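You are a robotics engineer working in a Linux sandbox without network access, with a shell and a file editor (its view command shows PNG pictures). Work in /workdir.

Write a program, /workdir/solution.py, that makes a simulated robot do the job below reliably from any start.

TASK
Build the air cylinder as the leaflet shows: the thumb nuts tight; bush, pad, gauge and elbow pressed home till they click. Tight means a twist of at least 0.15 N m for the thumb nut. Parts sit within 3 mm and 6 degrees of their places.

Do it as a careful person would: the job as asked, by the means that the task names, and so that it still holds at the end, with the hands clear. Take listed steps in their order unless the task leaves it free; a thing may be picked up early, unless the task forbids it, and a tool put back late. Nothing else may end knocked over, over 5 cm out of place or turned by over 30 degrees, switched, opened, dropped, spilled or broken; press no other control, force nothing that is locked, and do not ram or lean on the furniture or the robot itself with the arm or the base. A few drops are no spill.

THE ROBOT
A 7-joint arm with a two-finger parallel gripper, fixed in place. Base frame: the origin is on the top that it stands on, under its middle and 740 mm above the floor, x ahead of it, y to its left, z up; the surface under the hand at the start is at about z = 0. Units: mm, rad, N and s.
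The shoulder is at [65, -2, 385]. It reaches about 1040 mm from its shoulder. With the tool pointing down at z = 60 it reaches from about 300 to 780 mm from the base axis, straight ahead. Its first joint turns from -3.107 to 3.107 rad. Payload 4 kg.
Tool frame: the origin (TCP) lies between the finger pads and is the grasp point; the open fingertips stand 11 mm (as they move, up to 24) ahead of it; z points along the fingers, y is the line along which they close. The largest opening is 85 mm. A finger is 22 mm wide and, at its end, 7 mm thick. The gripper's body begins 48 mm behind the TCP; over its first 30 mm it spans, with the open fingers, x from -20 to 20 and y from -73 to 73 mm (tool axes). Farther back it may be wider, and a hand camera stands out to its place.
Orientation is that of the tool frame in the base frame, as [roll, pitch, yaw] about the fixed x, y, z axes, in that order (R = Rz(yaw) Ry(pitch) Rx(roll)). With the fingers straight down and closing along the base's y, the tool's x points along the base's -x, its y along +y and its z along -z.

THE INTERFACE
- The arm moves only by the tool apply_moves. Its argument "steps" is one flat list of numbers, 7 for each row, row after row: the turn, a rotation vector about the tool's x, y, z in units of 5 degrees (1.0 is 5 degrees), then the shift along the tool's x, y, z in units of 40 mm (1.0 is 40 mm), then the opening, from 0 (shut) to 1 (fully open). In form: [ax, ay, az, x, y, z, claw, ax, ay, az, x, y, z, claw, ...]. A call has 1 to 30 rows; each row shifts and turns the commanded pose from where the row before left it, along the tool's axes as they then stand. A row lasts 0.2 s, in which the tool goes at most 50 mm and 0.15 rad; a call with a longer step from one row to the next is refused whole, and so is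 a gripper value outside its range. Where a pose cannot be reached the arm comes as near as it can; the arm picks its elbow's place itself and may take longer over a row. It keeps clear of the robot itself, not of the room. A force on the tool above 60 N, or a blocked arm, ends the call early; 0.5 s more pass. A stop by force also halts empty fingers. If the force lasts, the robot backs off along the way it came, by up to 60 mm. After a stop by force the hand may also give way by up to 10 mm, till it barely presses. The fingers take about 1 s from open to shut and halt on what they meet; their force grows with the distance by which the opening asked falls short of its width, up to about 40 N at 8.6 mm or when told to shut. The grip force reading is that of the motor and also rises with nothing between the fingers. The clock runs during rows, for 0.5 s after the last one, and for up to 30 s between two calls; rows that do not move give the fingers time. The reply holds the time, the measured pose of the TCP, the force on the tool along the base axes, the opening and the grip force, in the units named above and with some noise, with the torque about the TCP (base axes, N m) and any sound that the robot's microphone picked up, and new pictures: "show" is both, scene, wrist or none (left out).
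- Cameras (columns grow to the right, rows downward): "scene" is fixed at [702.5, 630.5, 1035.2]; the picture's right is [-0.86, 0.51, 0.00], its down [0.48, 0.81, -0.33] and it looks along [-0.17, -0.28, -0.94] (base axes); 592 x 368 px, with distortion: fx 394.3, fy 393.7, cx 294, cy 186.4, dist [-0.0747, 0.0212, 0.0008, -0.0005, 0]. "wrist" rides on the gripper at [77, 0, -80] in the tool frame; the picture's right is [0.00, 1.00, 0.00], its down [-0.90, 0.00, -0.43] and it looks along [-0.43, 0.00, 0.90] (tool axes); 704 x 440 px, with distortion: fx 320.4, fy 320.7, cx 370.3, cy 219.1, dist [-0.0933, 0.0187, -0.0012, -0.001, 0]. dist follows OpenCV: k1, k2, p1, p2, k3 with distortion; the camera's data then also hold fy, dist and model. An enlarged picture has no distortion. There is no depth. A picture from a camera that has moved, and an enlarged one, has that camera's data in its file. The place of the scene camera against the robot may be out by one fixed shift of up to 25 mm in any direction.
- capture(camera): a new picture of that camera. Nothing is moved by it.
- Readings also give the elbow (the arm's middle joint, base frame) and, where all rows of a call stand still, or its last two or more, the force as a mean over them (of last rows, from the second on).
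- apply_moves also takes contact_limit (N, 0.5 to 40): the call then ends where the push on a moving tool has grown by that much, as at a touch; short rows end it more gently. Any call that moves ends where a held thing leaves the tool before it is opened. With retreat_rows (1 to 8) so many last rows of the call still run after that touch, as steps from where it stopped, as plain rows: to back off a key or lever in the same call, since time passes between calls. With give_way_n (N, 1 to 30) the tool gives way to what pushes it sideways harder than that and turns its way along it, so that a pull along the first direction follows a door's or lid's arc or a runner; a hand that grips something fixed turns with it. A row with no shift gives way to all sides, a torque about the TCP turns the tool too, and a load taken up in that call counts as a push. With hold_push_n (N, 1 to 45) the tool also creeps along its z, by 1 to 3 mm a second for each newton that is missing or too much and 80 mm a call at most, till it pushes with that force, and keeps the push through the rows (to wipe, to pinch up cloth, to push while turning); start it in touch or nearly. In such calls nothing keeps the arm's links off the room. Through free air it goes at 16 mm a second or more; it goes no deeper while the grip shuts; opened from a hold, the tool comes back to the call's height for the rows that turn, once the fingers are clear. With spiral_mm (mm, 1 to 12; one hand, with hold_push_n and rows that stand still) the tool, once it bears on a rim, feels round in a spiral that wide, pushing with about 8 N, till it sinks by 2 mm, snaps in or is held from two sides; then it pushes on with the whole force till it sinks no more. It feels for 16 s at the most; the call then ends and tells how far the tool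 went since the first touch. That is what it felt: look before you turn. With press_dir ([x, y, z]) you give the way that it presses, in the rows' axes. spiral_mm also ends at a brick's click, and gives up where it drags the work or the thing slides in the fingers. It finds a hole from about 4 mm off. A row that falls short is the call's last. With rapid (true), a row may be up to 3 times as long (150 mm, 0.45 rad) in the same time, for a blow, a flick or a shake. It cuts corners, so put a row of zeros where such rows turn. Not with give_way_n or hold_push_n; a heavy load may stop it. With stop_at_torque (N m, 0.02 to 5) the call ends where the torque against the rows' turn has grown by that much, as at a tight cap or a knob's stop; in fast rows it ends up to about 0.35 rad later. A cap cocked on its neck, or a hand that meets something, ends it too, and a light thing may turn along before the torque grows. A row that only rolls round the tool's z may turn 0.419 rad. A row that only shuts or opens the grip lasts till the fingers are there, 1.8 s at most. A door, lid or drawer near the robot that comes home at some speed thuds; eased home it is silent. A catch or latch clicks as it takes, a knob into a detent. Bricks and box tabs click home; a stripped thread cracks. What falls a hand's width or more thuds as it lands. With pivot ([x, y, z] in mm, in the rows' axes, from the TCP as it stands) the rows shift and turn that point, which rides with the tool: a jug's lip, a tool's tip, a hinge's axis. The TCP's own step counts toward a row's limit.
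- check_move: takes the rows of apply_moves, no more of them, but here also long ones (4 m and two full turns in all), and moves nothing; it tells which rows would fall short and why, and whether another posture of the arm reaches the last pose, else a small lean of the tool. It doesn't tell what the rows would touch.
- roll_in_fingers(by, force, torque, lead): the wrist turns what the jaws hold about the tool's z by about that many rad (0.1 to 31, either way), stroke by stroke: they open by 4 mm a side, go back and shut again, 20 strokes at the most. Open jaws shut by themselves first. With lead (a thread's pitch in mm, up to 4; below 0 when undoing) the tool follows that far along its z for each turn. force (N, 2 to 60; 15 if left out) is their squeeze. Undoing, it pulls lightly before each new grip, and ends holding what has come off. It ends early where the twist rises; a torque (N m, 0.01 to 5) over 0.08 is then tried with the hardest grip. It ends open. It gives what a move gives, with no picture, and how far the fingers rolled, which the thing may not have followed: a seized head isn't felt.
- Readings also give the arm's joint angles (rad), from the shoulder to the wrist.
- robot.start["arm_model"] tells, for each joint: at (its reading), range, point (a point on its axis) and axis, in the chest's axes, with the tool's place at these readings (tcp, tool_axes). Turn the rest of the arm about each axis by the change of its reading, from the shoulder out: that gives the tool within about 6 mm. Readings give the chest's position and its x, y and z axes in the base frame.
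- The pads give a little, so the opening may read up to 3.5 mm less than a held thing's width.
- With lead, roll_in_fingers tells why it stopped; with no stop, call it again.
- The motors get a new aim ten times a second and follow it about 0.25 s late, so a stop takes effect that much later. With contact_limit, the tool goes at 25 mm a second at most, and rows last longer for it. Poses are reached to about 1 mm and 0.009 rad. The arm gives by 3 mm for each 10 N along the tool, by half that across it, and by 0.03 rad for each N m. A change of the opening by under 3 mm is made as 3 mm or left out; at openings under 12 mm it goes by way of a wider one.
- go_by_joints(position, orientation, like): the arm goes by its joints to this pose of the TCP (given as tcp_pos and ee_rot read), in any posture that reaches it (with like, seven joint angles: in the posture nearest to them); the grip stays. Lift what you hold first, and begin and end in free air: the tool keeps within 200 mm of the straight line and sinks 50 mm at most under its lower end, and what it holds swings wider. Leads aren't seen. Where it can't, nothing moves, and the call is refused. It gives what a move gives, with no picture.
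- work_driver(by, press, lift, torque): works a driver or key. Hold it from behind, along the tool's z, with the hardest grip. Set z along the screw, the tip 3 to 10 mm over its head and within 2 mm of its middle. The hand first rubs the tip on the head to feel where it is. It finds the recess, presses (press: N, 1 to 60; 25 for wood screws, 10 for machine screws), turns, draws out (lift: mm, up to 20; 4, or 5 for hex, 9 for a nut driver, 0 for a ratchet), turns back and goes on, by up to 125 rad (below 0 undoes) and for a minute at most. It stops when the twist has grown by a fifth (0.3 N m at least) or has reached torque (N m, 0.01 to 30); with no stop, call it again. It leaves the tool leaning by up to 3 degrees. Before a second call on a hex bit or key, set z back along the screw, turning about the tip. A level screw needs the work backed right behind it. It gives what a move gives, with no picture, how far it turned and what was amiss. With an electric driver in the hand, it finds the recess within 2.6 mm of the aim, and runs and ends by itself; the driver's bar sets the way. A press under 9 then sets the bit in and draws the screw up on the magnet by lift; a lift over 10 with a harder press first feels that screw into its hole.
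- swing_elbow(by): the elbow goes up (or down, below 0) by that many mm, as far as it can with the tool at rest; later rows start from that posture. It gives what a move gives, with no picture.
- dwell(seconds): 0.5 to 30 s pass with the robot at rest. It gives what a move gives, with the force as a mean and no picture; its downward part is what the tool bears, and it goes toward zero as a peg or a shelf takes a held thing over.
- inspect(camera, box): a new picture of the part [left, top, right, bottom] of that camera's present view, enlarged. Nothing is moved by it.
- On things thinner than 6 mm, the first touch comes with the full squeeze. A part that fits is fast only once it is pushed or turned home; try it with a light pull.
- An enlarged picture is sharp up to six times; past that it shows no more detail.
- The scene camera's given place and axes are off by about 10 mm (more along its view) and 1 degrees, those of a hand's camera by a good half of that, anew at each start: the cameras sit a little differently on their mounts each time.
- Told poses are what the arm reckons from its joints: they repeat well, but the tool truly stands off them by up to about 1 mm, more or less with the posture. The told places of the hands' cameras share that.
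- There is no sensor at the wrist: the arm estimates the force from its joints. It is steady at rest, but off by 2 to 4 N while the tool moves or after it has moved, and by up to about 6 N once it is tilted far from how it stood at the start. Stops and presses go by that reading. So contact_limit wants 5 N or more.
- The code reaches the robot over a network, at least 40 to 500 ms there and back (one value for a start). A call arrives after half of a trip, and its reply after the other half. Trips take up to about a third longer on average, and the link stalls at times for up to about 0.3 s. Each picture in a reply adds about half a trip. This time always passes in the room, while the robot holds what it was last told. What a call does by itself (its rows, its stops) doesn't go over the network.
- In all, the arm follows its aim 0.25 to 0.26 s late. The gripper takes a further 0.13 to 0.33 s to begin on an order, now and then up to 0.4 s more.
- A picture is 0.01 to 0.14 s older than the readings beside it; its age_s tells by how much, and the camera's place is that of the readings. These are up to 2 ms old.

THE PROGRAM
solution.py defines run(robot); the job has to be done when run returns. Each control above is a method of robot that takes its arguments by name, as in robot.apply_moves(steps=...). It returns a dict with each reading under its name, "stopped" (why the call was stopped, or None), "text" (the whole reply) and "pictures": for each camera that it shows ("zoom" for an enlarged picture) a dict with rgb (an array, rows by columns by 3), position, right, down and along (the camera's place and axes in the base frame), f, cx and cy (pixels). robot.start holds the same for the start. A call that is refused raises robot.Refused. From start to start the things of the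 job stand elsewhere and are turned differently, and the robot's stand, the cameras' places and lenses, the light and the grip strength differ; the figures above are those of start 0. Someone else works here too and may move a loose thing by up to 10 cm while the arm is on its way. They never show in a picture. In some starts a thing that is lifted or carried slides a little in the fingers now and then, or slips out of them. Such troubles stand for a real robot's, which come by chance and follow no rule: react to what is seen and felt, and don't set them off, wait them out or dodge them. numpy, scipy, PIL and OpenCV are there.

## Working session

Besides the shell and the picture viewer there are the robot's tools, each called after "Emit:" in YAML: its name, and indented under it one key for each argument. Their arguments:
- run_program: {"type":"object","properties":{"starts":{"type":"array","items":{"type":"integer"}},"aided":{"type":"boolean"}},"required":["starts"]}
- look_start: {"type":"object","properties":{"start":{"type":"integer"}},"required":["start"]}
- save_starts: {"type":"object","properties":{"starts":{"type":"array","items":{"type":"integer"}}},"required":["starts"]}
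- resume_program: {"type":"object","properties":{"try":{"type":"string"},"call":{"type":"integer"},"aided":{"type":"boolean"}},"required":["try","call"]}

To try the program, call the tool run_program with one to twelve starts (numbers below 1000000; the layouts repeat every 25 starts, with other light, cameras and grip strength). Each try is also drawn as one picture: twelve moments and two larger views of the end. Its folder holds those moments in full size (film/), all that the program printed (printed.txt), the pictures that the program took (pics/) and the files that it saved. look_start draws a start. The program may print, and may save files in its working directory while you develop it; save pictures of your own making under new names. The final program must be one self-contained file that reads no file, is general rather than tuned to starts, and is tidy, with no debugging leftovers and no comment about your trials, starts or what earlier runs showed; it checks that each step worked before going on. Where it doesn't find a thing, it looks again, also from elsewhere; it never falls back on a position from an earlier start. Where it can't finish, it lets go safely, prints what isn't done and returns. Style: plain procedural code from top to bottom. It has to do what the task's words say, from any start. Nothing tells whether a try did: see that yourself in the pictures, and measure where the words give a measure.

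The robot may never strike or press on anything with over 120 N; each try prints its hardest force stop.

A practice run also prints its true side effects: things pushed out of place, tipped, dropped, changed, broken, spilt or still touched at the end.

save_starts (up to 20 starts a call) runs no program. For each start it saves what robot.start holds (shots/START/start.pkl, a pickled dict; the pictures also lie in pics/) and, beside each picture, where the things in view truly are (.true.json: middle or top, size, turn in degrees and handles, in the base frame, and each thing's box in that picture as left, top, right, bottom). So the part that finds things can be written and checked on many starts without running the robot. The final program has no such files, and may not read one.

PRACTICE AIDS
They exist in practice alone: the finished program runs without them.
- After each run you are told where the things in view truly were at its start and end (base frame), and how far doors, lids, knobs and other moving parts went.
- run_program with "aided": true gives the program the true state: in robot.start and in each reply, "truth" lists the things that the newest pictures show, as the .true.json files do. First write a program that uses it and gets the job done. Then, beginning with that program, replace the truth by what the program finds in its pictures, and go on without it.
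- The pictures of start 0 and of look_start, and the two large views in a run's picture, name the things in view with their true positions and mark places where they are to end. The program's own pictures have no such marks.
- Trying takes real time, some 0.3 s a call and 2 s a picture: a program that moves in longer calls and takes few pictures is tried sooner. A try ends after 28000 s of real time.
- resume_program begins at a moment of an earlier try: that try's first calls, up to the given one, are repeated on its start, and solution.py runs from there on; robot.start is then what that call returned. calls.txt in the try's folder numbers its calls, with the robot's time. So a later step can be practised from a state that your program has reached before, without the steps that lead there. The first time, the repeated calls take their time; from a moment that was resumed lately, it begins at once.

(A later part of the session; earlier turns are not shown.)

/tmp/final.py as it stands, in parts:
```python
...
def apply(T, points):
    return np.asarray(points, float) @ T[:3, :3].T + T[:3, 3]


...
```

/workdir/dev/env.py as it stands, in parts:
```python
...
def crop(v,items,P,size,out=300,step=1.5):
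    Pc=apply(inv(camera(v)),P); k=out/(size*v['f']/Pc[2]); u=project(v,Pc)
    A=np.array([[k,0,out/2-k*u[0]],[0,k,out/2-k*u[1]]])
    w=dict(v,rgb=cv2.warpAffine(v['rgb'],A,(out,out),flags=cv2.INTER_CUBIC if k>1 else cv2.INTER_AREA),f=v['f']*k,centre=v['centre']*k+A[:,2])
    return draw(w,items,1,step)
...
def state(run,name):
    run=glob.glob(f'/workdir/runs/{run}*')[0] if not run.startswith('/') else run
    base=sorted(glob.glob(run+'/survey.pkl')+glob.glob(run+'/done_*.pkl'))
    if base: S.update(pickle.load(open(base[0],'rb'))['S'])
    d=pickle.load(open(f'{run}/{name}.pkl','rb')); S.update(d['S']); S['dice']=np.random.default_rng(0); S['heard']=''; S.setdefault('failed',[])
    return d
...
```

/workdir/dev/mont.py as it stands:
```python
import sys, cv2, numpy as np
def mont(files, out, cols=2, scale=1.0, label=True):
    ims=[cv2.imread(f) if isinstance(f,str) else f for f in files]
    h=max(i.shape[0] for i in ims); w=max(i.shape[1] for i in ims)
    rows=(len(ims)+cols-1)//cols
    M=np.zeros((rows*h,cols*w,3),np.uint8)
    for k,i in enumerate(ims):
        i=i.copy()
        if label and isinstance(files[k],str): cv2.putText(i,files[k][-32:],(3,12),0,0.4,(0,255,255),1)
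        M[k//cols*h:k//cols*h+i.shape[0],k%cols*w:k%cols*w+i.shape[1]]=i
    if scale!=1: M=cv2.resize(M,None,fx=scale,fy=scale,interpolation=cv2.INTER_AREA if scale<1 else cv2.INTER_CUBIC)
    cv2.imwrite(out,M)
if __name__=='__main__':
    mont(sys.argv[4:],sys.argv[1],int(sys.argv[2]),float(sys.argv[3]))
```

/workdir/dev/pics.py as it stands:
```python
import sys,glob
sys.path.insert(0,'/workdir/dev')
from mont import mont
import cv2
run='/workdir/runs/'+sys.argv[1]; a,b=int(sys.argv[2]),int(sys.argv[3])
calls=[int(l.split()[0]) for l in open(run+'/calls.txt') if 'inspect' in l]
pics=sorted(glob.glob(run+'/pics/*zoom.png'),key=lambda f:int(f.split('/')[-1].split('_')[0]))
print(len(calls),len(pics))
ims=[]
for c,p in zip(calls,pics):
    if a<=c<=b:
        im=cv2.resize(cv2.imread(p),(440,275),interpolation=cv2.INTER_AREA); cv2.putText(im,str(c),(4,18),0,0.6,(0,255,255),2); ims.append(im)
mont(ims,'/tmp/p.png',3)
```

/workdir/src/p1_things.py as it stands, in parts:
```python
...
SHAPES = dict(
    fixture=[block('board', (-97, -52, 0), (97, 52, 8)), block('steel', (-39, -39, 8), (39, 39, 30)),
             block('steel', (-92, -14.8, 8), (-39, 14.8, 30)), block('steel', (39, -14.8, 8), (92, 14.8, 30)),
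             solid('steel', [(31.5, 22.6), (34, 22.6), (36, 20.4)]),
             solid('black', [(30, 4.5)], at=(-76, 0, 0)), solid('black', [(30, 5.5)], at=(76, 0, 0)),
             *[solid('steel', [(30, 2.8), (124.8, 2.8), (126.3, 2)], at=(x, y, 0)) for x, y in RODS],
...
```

```bash
cd /workdir && grep -n "did not run down" -B32 runs/040_start288/log.txt | cut -c1-220 | tail -60; echo ------; grep -n "did not run down" -B26 runs/040_start295/log.txt | cut -c1-220 | tail -40
```

```text
150-[341 763s] stroke 3.37 [ 308.4 -500.5  151.8] 21.60 [-1.9  3.3 -0.8] [-0.6  1.1  1.   1.4 -0.9  1.2 -0.9]
151-[342 771s] stroke 3.37 [ 307.9 -500.8  151.7] 21.10 [-1.7  1.4 -0.4] [-0.6  1.1  1.   1.4 -0.9  1.2 -0.8]
152-[350 783s] check nut 2 1.77 [-0.   0.2  0.6] [ 0.5 -0.1 -1.4]
153-[354 791s] locate nut 40.50 [1.77, 1.56, 1.19]
154-[354 791s]   at 1.77 [ 126.6 -718.9    0. ] tilt 0.93 low -0.00 moved [-3.   0.1  0.6]
155-[354 791s] plan seat 2.08 22.20 [0, 0] -114.12
156-[356 797s] pick nut agree 0.83 merit 0.84 shift [-0.1  0.2 -0.1] open 36.20
157-[359 802s] gripped 21.10 of 22.20 off [-0.2  0.2 -0.3] 31.70
158-[366 812s] load nut 0.89 0.90 shift [-0.2  0.1 -0.3] turn [-0.  -0.3  0. ] w 21.10
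159-[369 815s] lined [-0.6 -0.1  0.3] F [ 0.2  2.9 -2. ]
160-[370 817s] lowered to 121.78 of 116 off [0.5 1.1] F [-0.6  1.9  0.6]
161-[379 833s] stroke 3.37 [ 246.1 -500.6  156.2] 21.10 [-0.9  5.4 -1.5] [-0.8  0.9  0.8  1.5 -0.8  1.  -0.8]
162-[380 841s] stroke 3.37 [ 246.  -500.8  155.5] 21.10 [-1.1  4.8 -0.3] [-0.8  0.9  0.8  1.5 -0.8  1.  -0.8]
163-[381 848s] stroke 3.37 [ 246.4 -500.6  155. ] 22.10 [-1.8  3.3 -0.9] [-0.7  1.   1.   1.5 -0.9  1.1 -0.7]
164-[382 856s] stroke 3.37 [ 245.9 -500.8  155. ] 21.10 [-2.6  3.8 -0.9] [-0.7  1.   0.9  1.5 -0.9  1.1 -0.8]
165-[383 864s] stroke 3.37 [ 246.6 -500.5  154. ] 21.60 [-2.7  2.6 -1.7] [-0.7  1.   0.9  1.5 -0.8  1.  -0.8]
166-[384 872s] stroke 3.37 [ 246.3 -500.8  153.8] 22.10 [-1.2  2.4 -0.2] [-0.7  1.   0.9  1.5 -0.8  1.  -0.8]
167-[385 880s] stroke 3.37 [ 246.5 -500.4  153.4] 21.10 [-1.1  3.8 -0.5] [-0.7  1.   1.   1.5 -0.9  1.1 -0.7]
168-[386 888s] stroke 3.37 [ 246.3 -500.5  152.6] 21.60 [-1.7  3.4 -1.6] [-0.7  1.   0.9  1.5 -0.9  1.1 -0.7]
169-[387 895s] stroke 3.37 [ 246.2 -500.7  151.9] 21.60 [-1.3  2.8 -1.9] [-0.7  1.   0.9  1.5 -0.9  1.1 -0.7]
170-[388 903s] stroke 3.37 [ 246.3 -500.7  151.8] 21.10 [-1.6  1.9 -0.2] [-0.7  1.   1.   1.5 -0.9  1.1 -0.7]
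171-[389 910s] stroke 3.37 [ 246.6 -500.4  151.9] 22.10 [-2.6  3.4 -0.5] [-0.7  1.   1.   1.5 -0.9  1.1 -0.7]
172-[397 922s] check nut 2 1.72 [-0.1  0.   0.6] [ 0.3 -0.1 -1. ]
173-[401 930s] locate nut 40.50 [1.85, 1.85, 1.33, 0.55]
174-[401 930s]   at 1.89 [ 268.7 -825.5    0. ] tilt 0.63 low -0.00 moved [-0.3  1.7  0.3]
175-[401 930s] plan seat 3.29 22.20 [30, 30] -135.19
176-[403 935s] pick nut agree 0.88 merit 0.50 shift [ 0.4 -0.5  0.3] open 36.20
177-[406 940s] gripped 22.10 of 22.20 off [-0.  -0.2 -0.2] 31.50
178-[412 954s] load nut 0.73 0.74 shift [-4.1  0.3  3.3] turn [-0.  -3.3 -0.1] w 22.10
179-[415 957s] lined [-0.1 -0.   0.2] F [-1.7  3.4 -1.3]
180-[416 959s] lowered to 121.20 of 116 off [-0.4 -1.1] F [-1.   3.8 -1.2]
181-[427 980s] stroke 3.37 [ 307.7 -440.3  156. ] 18.80 [ 0.   1.8 -1.4] [-0.5  0.9  0.9  1.7 -0.8  1.  -0.9]
182:[430 983s] TROUBLE the nut did not run down
------
147-[328 879s] pick nut agree 0.79 merit 0.84 shift [-0.1  0.2 -0. ] open 36.20
148-[331 885s] gripped 22.00 of 22.20 off [-0.3 -0.5 -0.7] 32.10
149-[338 897s] load nut 0.88 0.89 shift [-0.6 -0.   0. ] turn [ 0.1 -0.8  0. ] w 22.00
150-[341 902s] lined [ 0.5 -0.1  0.1] F [ 1.1 -2.4  0.9]
151-[342 904s] lowered to 121.48 of 116 off [-0.7  0.4] F [ 1.2 -1.3  1.3]
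152-[352 924s] stroke 3.37 [550.9 245.7 155.4] 21.20 [ 1.3 -2.5  0.8] [ 0.9  1.   0.9  1.5 -0.8  1.1 -0.9]
153-[353 932s] stroke 3.37 [551.  245.6 155.5] 22.00 [ 0.9 -1.7  0.4] [ 1.   1.   1.   1.5 -0.9  1.2 -0.8]
154-[354 940s] stroke 3.37 [550.9 245.4 155.1] 21.60 [-0.2 -2.   0.6] [ 1.   1.   1.   1.5 -0.9  1.2 -0.8]
155-[355 948s] stroke 3.37 [550.7 246.2 154.9] 21.20 [ 1.6 -2.2  1.3] [ 1.   1.   1.   1.5 -0.9  1.1 -0.8]
156-[356 957s] stroke 3.37 [550.9 245.9 154.4] 22.00 [ 1.3 -2.5  0.3] [ 1.   1.   1.   1.5 -0.9  1.2 -0.8]
157-[357 965s] stroke 3.37 [550.8 245.8 153.2] 21.20 [ 1.9 -1.5 -1.6] [ 1.   1.   1.   1.5 -0.9  1.1 -0.9]
158-[358 974s] stroke 3.37 [550.6 246.1 154.7] 21.20 [-1.5  0.6  1.6] [ 1.   1.   1.   1.5 -0.9  1.2 -0.8]
159-[359 982s] stroke 3.37 [550.3 246.5 153.4] 21.60 [-1.  -2.4  0.9] [ 1.   1.   1.   1.5 -0.9  1.1 -0.9]
160-[360 990s] stroke 3.37 [550.8 245.7 152.1] 22.00 [ 1.9 -1.7  0.7] [ 0.9  1.   0.8  1.5 -0.8  1.  -0.9]
161-[361 999s] stroke 3.37 [550.7 245.9 152. ] 21.20 [-0.1 -1.8  4.1] [ 1.   1.   1.   1.5 -0.9  1.1 -0.9]
162-[362 1007s] stroke 3.37 [551.2 245.5 150.5] 21.60 [ 0.5 -1.6  0.5] [ 0.9  1.   0.8  1.5 -0.8  1.  -0.9]
163-[369 1020s] check nut 2 1.77 [ 0.  -0.2  0.3] [ 0.2  0.1 -3.7]
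164-[374 1030s] locate nut 40.50 [1.95, 1.95, 1.45]
165-[374 1030s]   at 1.98 [806.8 458.5   0. ] tilt 0.24 low -0.00 moved [ 0.  -0.2 -0.3]
166-[374 1030s] plan seat 3.49 22.20 [30, 30] 147.23
167-[376 1034s] pick nut agree 0.68 merit 0.81 shift [ 0.3  0.4 -0.3] open 36.20
168-[379 1042s] gripped 21.20 of 22.20 off [ 0.1 -0.7  0.8] 31.40
169-[386 1056s] load nut 0.73 0.83 shift [-4.3 -0.3  3.1] turn [ 0.1 -4.7  0.1] w 21.20
170-[389 1062s] lined [-0.3  0.8  0.9] F [ 4.2 -1.9 -1. ]
171-[390 1064s] lowered to 121.17 of 116 off [-0.2 -0.7] F [ 3.9 -1.9 -1. ]
172-[401 1089s] stroke 3.37 [489.9 306.3 155.5] 19.60 [ 1.3 -0.9  1. ] [ 1.1  0.9  0.9  1.6 -0.8  1.  -1.1]
173:[404 1094s] TROUBLE the nut did not run down
```

```bash
cd /workdir && sed -n 400,432p runs/040_start288/calls.txt | cut -c1-260; ls runs/040_start288/pics | awk -F_ '$1>400 && $1<440' | grep png; python3 dev/pics.py 040_start288 401 436
```

```text
400 930.5 s apply_moves
401 930.7 s inspect
402 934.9 s apply_moves
403 935.0 s inspect
404 936.9 s apply_moves
405 938.8 s apply_moves
406 940.2 s apply_moves
407 942.2 s apply_moves
408 944.4 s apply_moves
409 951.3 s apply_moves
410 952.3 s apply_moves
411 953.5 s apply_moves
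412 953.6 s inspect
413 955.0 s apply_moves
414 956.0 s apply_moves
415 957.0 s apply_moves
416 958.6 s apply_moves
417 959.9 s apply_moves
418 960.9 s apply_moves
419 961.7 s apply_moves
420 965.3 s swing_elbow
421 968.8 s apply_moves
422 970.0 s apply_moves
423 971.0 s apply_moves
424 972.1 s apply_moves
425 973.5 s apply_moves
426 975.7 s apply_moves
427 980.2 s apply_moves
428 981.4 s apply_moves
429 982.5 s apply_moves
430 983.3 s apply_moves
431 986.3 s apply_moves
432 986.5 s inspect
401_zoom.png
411_zoom.png
149 149
```

View /tmp/p.png

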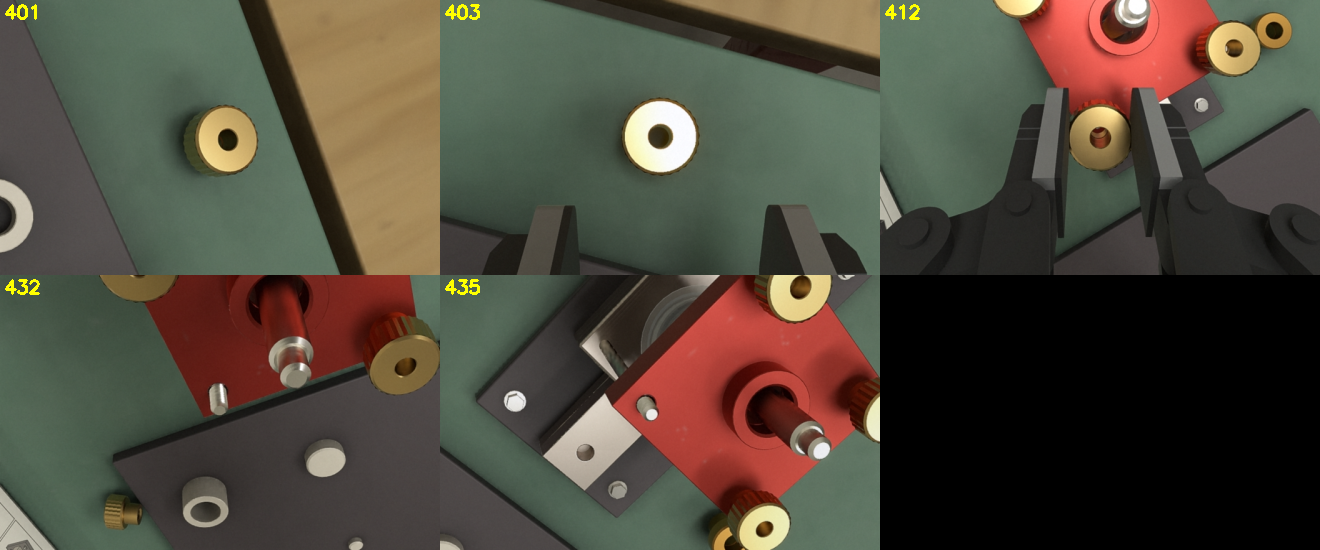

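```bash
cd /workdir && cat dev/env.py && cat src/p3_see.py
```

```text
import sys,pickle,glob,json,time,os
sys.path.insert(0,'/workdir/dev')
for _f in sorted(glob.glob('/workdir/src/p*.py')): exec(compile(open(_f).read(),_f,'exec'))
from mont import mont
np.set_printoptions(suppress=True,precision=2,linewidth=170)
def note(*a): pass
S['dice']=np.random.default_rng(0); S['failed']=[]
def draw(v,items,k=1,step=1.5,img=None):
    im=cv2.resize(v['rgb'][...,::-1].copy(),None,fx=k,fy=k,interpolation=cv2.INTER_CUBIC) if img is None else img
    for shape,T,*col in items:
        C=inv(camera(v))@T
        P,_=outline(shape,inv(C)[:3,3],step)
        for u in (project(v,apply(C,P))+.5)*k-.5:
            if abs(u).max()<4000: cv2.circle(im,(int(u[0]*16),int(u[1]*16)),9,col[0] if col else (255,0,255),-1,cv2.LINE_AA,4)
    return im
def crop(v,items,P,size,out=300,step=1.5):
    Pc=apply(inv(camera(v)),P); k=out/(size*v['f']/Pc[2]); u=project(v,Pc)
    A=np.array([[k,0,out/2-k*u[0]],[0,k,out/2-k*u[1]]])
    w=dict(v,rgb=cv2.warpAffine(v['rgb'],A,(out,out),flags=cv2.INTER_CUBIC if k>1 else cv2.INTER_AREA),f=v['f']*k,centre=v['centre']*k+A[:,2])
    return draw(w,items,1,step)
KIND={'clear barrel':'barrel','piston':'piston','stop tube':'tube','bumper ring':'ring','return spring':'spring','front cap':'cap','thumb nut':'nut','guide bush':'bush','rod pad':'pad','small gauge':'gauge','port elbow':'elbow'}
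def load(k):
    d=pickle.load(open(f'/workdir/data/{k}.pkl' if isinstance(k,int) else k,'rb')); S.update(d['S']); S['dice']=np.random.default_rng(0)
    d['true']=[(KIND[t['name']],np.array(t['centre']),t['tilt'],t['yaw'],t['foot_top_z']) for t in d['truth'].values() if t['name'] in KIND]
    if 'views' in d: learn_colours(d['views'])
    return d
def state(run,name):
    run=glob.glob(f'/workdir/runs/{run}*')[0] if not run.startswith('/') else run
    base=sorted(glob.glob(run+'/survey.pkl')+glob.glob(run+'/done_*.pkl'))
    if base: S.update(pickle.load(open(base[0],'rb'))['S'])
    d=pickle.load(open(f'{run}/{name}.pkl','rb')); S.update(d['S']); S['dice']=np.random.default_rng(0); S['heard']=''; S.setdefault('failed',[])
    return d
def ik_to(goal):
    j=S['joints'].copy()
    for g in between(S['tool'],goal,60):
        for _ in range(3):
            T,points,axes=links(j); J=np.c_[np.cross(axes,T[:3,3]-points),axes].T
            j=j+J.T@np.linalg.solve(J@J.T+1e-6*np.eye(6),np.r_[(g-T)[:3,3],turn_of(g@inv(T))])
    S['joints'],S['tool']=j,goal
# ---------------------------------------------------------------- pictures

# Mean and spread of log(red / green), log(blue / green) and log(brightness), all taken against the table's green.
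COLOURS = dict(
    table=[(0, 0, -0.05), (0.04, 0.04, 0.28)], board=[(0.25, 0.14, -0.13), (0.04, 0.04, 0.2)],
    steel=[(0.2, 0.05, 0.3), (0.06, 0.06, 0.35)], white=[(0.18, 0.12, 0.72), (0.05, 0.05, 0.18)],
    black=[(0.18, 0.03, -0.75), (0.08, 0.09, 0.42)], blue=[(-0.17, 0.6, 0), (0.12, 0.15, 0.42)],
    orange=[(0.73, -0.54, 0.42), (0.12, 0.2, 0.35)], red=[(1.02, 0, 0.2), (0.24, 0.08, 0.4)],
    brass=[(0.32, -0.34, 0), (0.13, 0.18, 0.6)], glass=[(0.08, 0.12, -0.05), (0.06, 0.045, 0.2)],
    wire=[(0.18, 0.06, 0.14), (0.05, 0.06, 0.3)], wood=[(0.365, -0.21, 0.55), (0.022, 0.035, 0.13)])
NAMES = list(COLOURS)
UNSEEN = 64 ** 3
SIGHT = np.array([0, -0.2, 0.98])


def camera_pose(shot):
    u, _, v = np.linalg.svd(np.c_[shot['right'], shot['down'], shot['along']])
    T = np.eye(4)
    T[:3, :3], T[:3, 3] = u @ v, shot['position']
    return T


def camera(view):
    return view['tool'] @ S['mount']


def project(view, P):
    return P[..., :2] / P[..., 2:] * view['f'] + view['centre']


def picture(point, size):
    """An enlarged picture, about size mm high, round a point."""
    lens, P = S['lens'], apply(inv(S['tool'] @ S['mount']), point)
    x = P[:2] / P[2]
    u, v = x * (1 + lens['dist'][0] * (x @ x) + lens['dist'][1] * (x @ x) ** 2) * lens['f'] + (lens['cx'], lens['cy'])
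    rows, columns = lens['rgb'].shape[:2]
    high = np.clip(size * lens['f'] / P[2], rows / 6, rows)
    wide = high * columns / rows
    left, top = np.clip(u - wide / 2, 0, columns - wide), np.clip(v - high / 2, 0, rows - high)
    shot = call('inspect', camera='wrist', box=[int(n) for n in (left, top, left + wide, top + high)])['pictures']['zoom']
    return dict(tool=camera_pose(shot) @ inv(S['told mount']), rgb=shot['rgb'], f=shot['f'],
                centre=np.array([shot['cx'], shot['cy']]), scale=shot['f'] / P[2], width=S['width'])


def look_from(point, wish, distance, roll=None):
    """Puts the camera about that far from the point, as near to the wished direction and wrist roll as it can."""
    roll = 0.7 * S['joints'][6] if roll is None else roll
    sight = S['mount'][:3, :3] @ unit(SIGHT)
    ways = [unit(wish)] + [np.sin(a) * out + np.cos(a) * Z for a in (0.12, 0.3, 0.5, 0.7, 0.9) for out in circle(12)]
    choices = sorted(itertools.product(ways, (1, 1.25, 1.6)), key=lambda c: angle_between(c[0], wish) + c[1])
    boxes, points, tries = load_boxes(), obstacles(point), 0
    for way, farther in choices:
        eye = point + way * distance * farther
        ray = placed(swing(Z, -way), eye)
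        if gap(ray, np.array([[(-5, -5, 0), (5, 5, distance * farther - 70)]]), points) < 3:
            continue
        poses = [swing(-Z, -way) @ spin(Z, yaw) @ DOWN @ swing(sight, Z) for yaw in np.arange(16) * PI / 8]
        poses = [placed(R, eye - R[:3, :3] @ S['mount'][:3, 3]) for R in poses]
        poses = [(T, r) for T, strain, r in zip(poses, *postures(poses)) if strain < 0.1 and abs(r) < 2.8]
        for T, _ in sorted(poses, key=lambda c: abs(c[1] - roll) + angle_between(c[0][:3, 2], -Z)):
            if clearance(T, boxes, points) > 25:
                tries += 1
                if tries == 7 and 'fixture' in S:
                    straighten_arm()
                if tries > 20 or travel(T, rest=2):
                    return tries <= 20
    return False


def learn_colours(views):
    """Tabulates, for every pixel colour, how much likelier each paint is than the table or a board."""
    rgb = np.vstack([v['rgb'][::3, ::3].reshape(-1, 3) for v in views]) + 8.0
    hue = np.log(rgb[:, [0, 2]] / rgb[:, 1:2])
    green = (hue.sum(1) < -0.19) & (hue[:, 0] < 0.04) & (hue[:, 1] > -0.45) & (rgb[:, 1] > 50)
    if green.mean() < 0.03:
        return False
    levels = np.arange(64) * 4 + 9.5
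    c = np.log(np.stack(np.meshgrid(levels, levels, levels, indexing='ij'), -1).reshape(-1, 3)
               / np.median(rgb[green], 0)).astype(np.float32)
    c = np.c_[c[:, 0] - c[:, 1], c[:, 2] - c[:, 1], c.max(1)]
    likely = {name: np.exp(-0.5 * (((c - mean) / sigma) ** 2).sum(1)) / np.prod(sigma)
              for name, (mean, sigma) in COLOURS.items()}
    ground = (likely['table'] + likely['board']) / 2 + 4
    odds = np.array([np.log((likely[name] + 0.15 * ground) / ground).clip(None, 2.5) for name in NAMES])
    odds[NAMES.index('brass'), likely['wood'] > 800] = 0
    S['odds'] = np.c_[odds, np.zeros(len(NAMES))].astype(np.float16)
    return True


def hand_shape(view):
    return moved([block('black', *box) for box in hand_boxes(view['width'])[:10]], view['tool'])


def coarse(view):
    """A picture as searches use it: colour codes with the fingers blanked, and blurred edge directions."""
    if 'coarse' not in view:
        shrink = min(1.0, 2.0 / view['scale'])
        rgb = cv2.resize(view['rgb'], None, fx=shrink, fy=shrink, interpolation=cv2.INTER_AREA)
        small = dict(f=view['f'] * shrink, centre=(view['centre'] + 0.5) * shrink - 0.5)
        smooth = cv2.GaussianBlur(rgb.astype(np.float32), (0, 0), 0.7)
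        code = (smooth / 4).astype(np.int32) @ np.array([4096, 64, 1], np.int32)
        dx, dy = (cv2.Sobel(np.log(smooth + 25), -1, *d) / 8 for d in ((1, 0), (0, 1)))
        edges = np.stack([(dx * dx - dy * dy).sum(2), 2 * (dx * dy).sum(2)], -1)
        edges /= np.linalg.norm(edges, axis=2, keepdims=True) + 0.002
        blank = np.zeros(code.shape, np.uint8)
        for box in hand_boxes(view['width'])[:8]:
            P = apply(inv(S['mount']), list(itertools.product(*(box + [[-2], [2]]).T)))
            P[:, 2] = P[:, 2].clip(5)
            cv2.fillConvexPoly(blank, cv2.convexHull(project(small, P).astype(np.int32)), 1)
        blank[[0, -1]], blank[:, [0, -1]] = 1, 1
        code[blank > 0], edges[blank > 0] = UNSEEN, 0
        view['coarse'] = dict(small, code=code, edges=cv2.GaussianBlur(edges, (0, 0), 1.3).astype(np.float16))
    return view['coarse']


def pixels(small, P):
    """Rows and columns of points in the camera's frame; what falls outside lands on the blank border."""
    rows, columns = small['code'].shape
    depth = small['f'] / P[..., 2].clip(1)
    return ((P[..., 1] * depth + small['centre'][1] + 0.5).clip(0, rows - 1).astype(np.int32),
            (P[..., 0] * depth + small['centre'][0] + 0.5).clip(0, columns - 1).astype(np.int32))


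# ---------------------------------------------------------------- matching shapes to pictures

def sphere(count):
    z, a = 1 - (2 * np.arange(count) + 1) / count, np.arange(count) * 2.39996
    return np.c_[np.sqrt(1 - z * z) * np.cos(a), np.sqrt(1 - z * z) * np.sin(a), z]


ASPECTS = sphere(240)


def aspect(kind, number):
    """Samples of what a thing shows from one side: surface point, paint, edge point and direction, point beside it."""
    if ('skin', kind) not in S:
        S['skin', kind] = skin(SHAPES[kind], 4 if kind == 'fixture' else 2)
    if ('aspect', kind, number) not in S:
        shape, eye, count = SHAPES[kind], 600 * ASPECTS[number], 160 if kind == 'fixture' else 56
        points, normals, owner = S['skin', kind]
        share = (normals @ ASPECTS[number]).clip(0)
        share[share > 0] *= ~hidden(shape, (points + 0.2 * normals)[share > 0], eye)
        picks = np.searchsorted(np.cumsum(share) / share.sum(), (np.arange(count) + 0.5) / count)
        edge, along = outline(shape, eye, 2)
        k = np.linspace(0, len(edge) - 1, count).astype(int)
        paints = [NAMES.index(shape[i]['colour']) for i in owner[picks]]
        flat = swing(Z, ASPECTS[number])[:3, :3]
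        round_about = points[picks, None] + np.vstack([r * circle(7) for r in (5, 9, 14)]) @ flat.T
        apart = cKDTree(points @ flat[:, :2]).query(round_about @ flat[:, :2])[0]
        beside = round_about[np.arange(count), abs(apart - 4.5).argmin(1)]
        beside[apart.max(1) < 3] = beside[apart.max(1).argmax()]
        S['aspect', kind, number] = np.c_[points[picks], paints, edge[k], along[k], beside].astype(np.float32)
    return S['aspect', kind, number]


def match(kind, poses, views):
    """How well the pictures agree with the thing at each of many poses: by colour, and by edges."""
    colour, edge, weight = np.zeros((3, len(poses)))
    for view in views:
        small, C = coarse(view), (inv(camera(view)) @ poses).astype(np.float32)
        k = np.flatnonzero(small['code'][pixels(small, C[:, :3, :3] @ middle(kind) + C[:, :3, 3])] != UNSEEN)
        if not len(k):
            continue
        R, t = C[k, :3, :3], C[k, None, :3, 3]
        numbers, which = np.unique((-(t @ R)[:, 0] @ ASPECTS.T).argmax(1), return_inverse=True)
        samples = np.array([aspect(kind, n) for n in numbers])[which]
        R = R.transpose(0, 2, 1)
        code, beside = (small['code'][pixels(small, samples[..., i:i + 3] @ R + t)] for i in (0, 10))
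        paint, P, D = samples[..., 3].astype(int), samples[..., 4:7] @ R + t, samples[..., 7:10] @ R
        du, dv = (D[..., i] * P[..., 2] - P[..., i] * D[..., 2] for i in (0, 1))
        e = small['edges'][pixels(small, P)].astype(np.float32)
        on, off = (S['odds'][paint, c].astype(np.float32) for c in (code, beside))
        colour[k] += (on - 0.7 * off.clip(0)).mean(1)
        edge[k] += ((e[..., 0] * (dv * dv - du * du) - e[..., 1] * 2 * du * dv) / (du * du + dv * dv + 1e-6)).mean(1)
        weight[k] += (code != UNSEEN).mean(1)
    return colour / (weight + 0.4), edge / (weight + 0.4)


def merit(kind, poses, views):
    colour, edge = match(kind, poses, views)
    return 0.25 * colour + edge


def height(kind):
    return max(s['outer'][-1, 0] for s in SHAPES[kind])


def middle(kind):
    return Z * min(25, height(kind) / 2)


def climb(kind, poses, views, shift, turn, rounds=8, brood=24):
    """Improves each pose by ever smaller random changes; returns the poses, best first, and their merits."""
    for size in np.geomspace(1, 0.12, rounds):
        young = np.repeat(poses, brood, 0)
        change = S['dice'].normal(size=(len(young), 6)) * size * np.r_[shift, turn]
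        change[::brood] = 0
        centre = young[:, :3, :3] @ middle(kind) + young[:, :3, 3]
        young[:, :3, :3] = turns(change[:, 3:]) @ young[:, :3, :3]
        young[:, :3, 3] = centre + change[:, :3] - young[:, :3, :3] @ middle(kind)
        merits = merit(kind, young, views).reshape(-1, brood)
        poses = young[np.arange(len(poses)) * brood + merits.argmax(1)]
    order = np.argsort(-merits.max(1))
    return poses[order], merits.max(1)[order]


def measure(view, shape, T, span, screens=()):
    """Finds the shape's edges in a picture within span mm of where the pose T puts them.

    Gives points of the shape, the planes through the camera on which they were seen, and weights."""
    C = inv(camera(view)) @ T
    step = max(1.0, 3 / view['scale'])
    P, D = outline(shape, inv(C)[:3, 3], step, moved([*hand_shape(view), *screens], inv(T)))
    seen = apply(C, P)
    uv = project(view, seen)
    k = (uv > 4).all(1) & (uv < np.array(view['rgb'].shape[1::-1]) - 5).all(1) & (seen[:, 2] > 20)
    if k.sum() < 8:
        return None
    P, uv = P[k], uv[k]
    along = unit(project(view, apply(C, P + 0.1 * D[k])) - uv)
    across = along[:, ::-1] * [1, -1]
    span = max(1.5, span * view['f'] / seen[k, 2].mean())
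    t = np.arange(-int(span) - 3, int(span) + 4.0)
    smooth = cv2.GaussianBlur(view['rgb'].astype(np.float32), (0, 0), 0.8)
    spots = uv[:, None] + t[:, None] * across[:, None]
    line = sum(cv2.remap(smooth, (spots + s * along[:, None]).astype(np.float32), None, cv2.INTER_LINEAR,
                         borderMode=cv2.BORDER_REPLICATE) for s in (-1.5, 0, 1.5)) / 3
    slope = np.linalg.norm(line[:, 2:] - line[:, :-2], axis=2) / 2
    a, b, c, t = slope[:, :-2], slope[:, 1:-1], slope[:, 2:], t[2:-2]
    appeal = np.where((b >= a) & (b > c), np.sqrt(b), 0) * np.exp(-0.7 * (t / span) ** 2)
    best = np.arange(len(uv)), appeal.argmax(1)
    a, b, c = a[best], b[best], c[best]
    uv = uv + (t[best[1]] + np.clip(0.5 * (a - c) / (a - 2 * b + c - 1e-6), -0.5, 0.5))[:, None] * across
    planes = unit(np.cross(np.c_[uv - view['centre'], np.full(len(uv), view['f'])], np.c_[along, np.zeros(len(uv))]))
    return dict(view=view, points=P, planes=planes, weights=(appeal[best] > 0) * b * b / (b * b + 12),
                trust=step / 5 / max(0.12, 0.35 / view['scale']) ** 2)


def solve(found, T, prior, pivot, slack, tolerance, with_mount=False):
    """The pose that best explains measured edges, held to the prior pose by a slack in shift and turn."""
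    stiffness = 1 / np.r_[slack, [10, 10, 20, 0.03, 0.03, 0.03] if with_mount else [1e-6] * 6] ** 2
    for _ in range(4):
        centre = apply(T, pivot)
        H = np.diag(stiffness)
        g = stiffness * np.r_[centre - apply(prior, pivot), turn_of(T @ inv(prior)), np.zeros(6)]
        for m in found:
            eye, P = camera(m['view']), apply(T, m['points'])
            seen, N = apply(inv(eye), P), m['planes'] @ eye[:3, :3].T
            m['miss'] = (m['planes'] * seen).sum(1)
            J = np.c_[N, np.cross(P - centre, N), -m['planes'], np.cross(m['planes'], seen)]
            w = m['weights'] * m['trust'] / (1 + (m['miss'] / tolerance) ** 2) ** 2
            H, g = H + J.T @ (J * w[:, None]), g + J.T @ (w * m['miss'])
        x = -np.linalg.solve(H, g)
        T = frame(centre + x[:3], x[3:6]) @ frame(-centre) @ T
        if with_mount:
            S['mount'] = S['mount'] @ frame(x[6:9], x[9:])
    return T


def fit(views, shape, T, slack, pivot=(0, 0, 0), spans=(2.5, 1.5, 0.8, 0.5), screens=(), prior=None):
    """Refines a pose on the edges; also tells what share of the outline lies on one."""
    prior = T if prior is None else prior
    for span in spans:
        found = [m for m in (measure(view, shape, T, span, screens) for view in views) if m]
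        if not found:
            return T, 0.0
        T = solve(found, T, prior, pivot, slack, max(0.4, 0.7 * span))
    return T, np.concatenate([m['weights'] * (abs(m['miss']) < max(0.45, 0.9 / m['view']['scale'])) for m in found]).mean()
```

```bash
cd /workdir && cat > dev/k1.py <<'EOF'
exec(open('/workdir/dev/env.py').read())
ims=[]
for run,name in (('040_start288','load412'),('040_start295','load386')):
    d=state(run,name); v=d['views'][0]; kind=d['kind']
    own=dict(v,tool=np.eye(4)); g=d['grip']; T=d['found']
    c=apply(g,Z*10)
    print(np.round(g,2)); print(np.round(T,2))
    ims+=[crop(own,[],c,40,440),crop(own,[(SHAPES[kind],g)],c,40,440,1.0),crop(own,[(SHAPES[kind],T)],c,40,440,1.0)]
cv2.imwrite('/tmp/p.png',np.vstack([np.hstack(ims[:3]),np.hstack(ims[3:])]))
EOF
python3 dev/k1.py; grep -h "load nut" runs/03[6-9]*/log.txt runs/040*/log.txt | wc -l;  grep -H -B3 "load nut" runs/03[6-9]*/log.txt runs/040*/log.txt | grep -A3 "plan seat.*\[\(30\|4.\|5.\|6.\|2.\), " | grep "load nut\|plan seat" | cut -c6-150 | head -60
```

```text
[[  0.87  -0.     0.5  -17.14]
 [  0.    -1.    -0.     0.  ]
 [  0.5   -0.    -0.87  35.8 ]
 [  0.     0.     0.     1.  ]]
[[  0.84  -0.     0.55 -22.28]
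 [ -0.    -1.    -0.     0.36]
 [  0.55   0.    -0.84  38.11]
 [  0.     0.     0.     1.  ]]
[[  0.87  -0.     0.5  -14.75]
 [  0.    -1.     0.     0.  ]
 [  0.5   -0.    -0.87  36.49]
 [  0.     0.     0.     1.  ]]
[[  0.82   0.     0.57 -20.48]
 [  0.    -1.     0.    -0.32]
 [  0.57  -0.    -0.82  38.29]
 [  0.     0.     0.     1.  ]]
210
036_start205/log.txt-[305 667s] plan seat 3.63 22.20 [20, 45] -84.91
036_start205/log.txt:[315 687s] load nut 0.93 0.93 shift [-0.5  0.4  0.9] turn [-0.6  0.2  0.7] w 21.60
036_start205/log.txt-[434 1043s] plan seat 4.52 22.20 [45, 45] -122.44
036_start205/log.txt:[445 1067s] load nut 0.92 0.79 shift [-0.4  0.3  0.6] turn [-0.   0.5  0.1] w 21.60
036_start205/log.txt-[480 1198s] plan seat 3.20 22.20 [30, 30] -85.27
036_start205/log.txt:[491 1220s] load nut 0.73 0.86 shift [0.1 0.5 0.7] turn [ -0.4 -12.4   0.8] w 21.60
036_start208/log.txt-[373 796s] plan seat 4.10 22.20 [45, 45] 73.07
036_start208/log.txt:[386 822s] load nut 0.88 0.65 shift [ 0.3 -0.4  0.8] turn [ 0.1  0.3 -0.1] w 21.30
036_start208/log.txt-[423 943s] plan seat 3.25 22.20 [30, 30] 56.06
036_start208/log.txt:[437 974s] load nut 0.90 0.90 shift [ 0.2 -0.3  0.2] turn [ 0.1 -0.7 -0.1] w 21.70
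037_start209/log.txt-[363 833s] plan seat 3.31 22.20 [30, 30] 50.41
037_start209/log.txt:[376 859s] load nut 0.91 0.92 shift [-0.4 -0.5  0.9] turn [-0.2 -0.1 -0. ] w 22.10
037_start213/log.txt-[440 1007s] plan seat 3.28 22.20 [30, 30] -131.49
037_start213/log.txt:[451 1027s] load nut 0.84 0.82 shift [0.5 0.  1.1] turn [ 0.  -8.1  0. ] w 21.90
037_start217/log.txt-[265 614s] plan seat 4.15 22.20 [45, 45] -27.61
037_start217/log.txt:[278 648s] load nut 0.83 0.81 shift [-0.6  0.1  2.1] turn [-0.1  2.5  0.1] w 21.90
037_start219/log.txt-[353 924s] plan seat 3.27 22.20 [30, 30] -27.77
037_start219/log.txt:[365 947s] load nut 0.63 0.65 shift [-0.7 -0.6  2.9] turn [ -0.  -12.3   0.1] w 21.20
037_start219/log.txt-[400 1086s] plan seat 3.26 22.20 [30, 30] -168.27
037_start219/log.txt:[413 1111s] load nut 0.67 0.71 shift [-0.1 -0.6  2.3] turn [ -0.  -11.5   0.1] w 21.60
037_start220/log.txt-[354 802s] plan seat 3.45 22.20 [30, 30] 21.02
037_start220/log.txt:[364 822s] load nut 0.65 0.68 shift [-5.7  0.4  3.3] turn [0.1 1.  0. ] w 21.20
037_start222/log.txt-[435 1039s] plan seat 3.10 22.20 [30, 30] 135.80
037_start222/log.txt:[446 1061s] load nut 0.92 0.92 shift [-0.6 -0.1  0.6] turn [-0.1  0.3  0. ] w 22.00
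039_start255/log.txt-[421 924s] plan seat 4.02 22.20 [45, 45] -10.40
039_start255/log.txt:[432 944s] load nut 0.83 0.87 shift [-1.7 -0.3  2.1] turn [ 0.3  2.  -0.4] w 21.60
039_start255/log.txt-[467 1075s] plan seat 3.26 22.20 [30, 30] -131.68
039_start255/log.txt:[479 1098s] load nut 0.76 0.79 shift [-0.9  0.2  0.2] turn [ 0.   0.5 -0. ] w 21.60
039_start258/log.txt-[317 704s] plan seat 4.13 22.20 [45, 45] -165.01
039_start258/log.txt:[329 729s] load nut 0.91 0.72 shift [ 0.7 -0.2  1.6] turn [ 0.3  0.4 -0.4] w 21.70
039_start258/log.txt-[365 855s] plan seat 3.26 22.20 [30, 30] -10.96
039_start258/log.txt:[379 887s] load nut 0.91 0.90 shift [ 0.2 -0.1  0.8] turn [-0.2 -0.8  0.1] w 21.70
039_start269/log.txt-[342 780s] plan seat 3.20 22.20 [30, 30] 177.42
039_start269/log.txt:[352 797s] load nut 0.83 0.84 shift [ 0.5 -0.3  0.2] turn [  0.  -10.2   0.1] w 21.20
039_start269/log.txt-[390 929s] plan seat 3.19 22.20 [30, 30] 55.83
039_start269/log.txt:[402 948s] load nut 0.77 0.78 shift [ 0.4 -0.2  0.6] turn [ 0.1 -8.2  0.1] w 21.50
040_start277/log.txt-[221 443s] plan seat 4.46 22.20 [45, 45] 62.29
040_start277/log.txt:[235 475s] load nut 0.92 0.69 shift [ 0.4 -0.6  1.7] turn [ 0.3  0.5 -0.4] w 21.20
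040_start284/log.txt-[399 1037s] plan seat 3.22 22.20 [30, 30] -143.42
040_start284/log.txt:[412 1071s] load nut 0.92 0.90 shift [-0.1  0.   1. ] turn [-0.  -0.4  0. ] w 22.10
040_start288/log.txt-[401 930s] plan seat 3.29 22.20 [30, 30] -135.19
040_start288/log.txt:[412 954s] load nut 0.73 0.74 shift [-4.1  0.3  3.3] turn [-0.  -3.3 -0.1] w 22.10
040_start292/log.txt-[254 518s] plan seat 4.18 22.20 [30, 30] 94.63
040_start292/log.txt:[267 545s] load nut 0.95 0.96 shift [-0.6 -0.2  2.3] turn [ 0.3 -0.5 -0.2] w 22.00
040_start295/log.txt-[374 1030s] plan seat 3.49 22.20 [30, 30] 147.23
040_start295/log.txt:[386 1056s] load nut 0.73 0.83 shift [-4.3 -0.3  3.1] turn [ 0.1 -4.7  0.1] w 21.20
040_start296/log.txt-[622 1533s] plan seat 4.27 22.20 [45, 45] -120.77
040_start296/log.txt:[634 1569s] load nut 0.84 0.78 shift [-1.3  0.1  3. ] turn [-0.2  3.5  0.2] w 21.80
040_start297/log.txt-[381 945s] plan seat 3.11 22.20 [30, 30] -102.32
040_start297/log.txt:[393 965s] load nut 0.43 0.91 shift [ 2.8 -0.3  0.9] turn [ 0.  -7.8 -0.7] w 21.10
```

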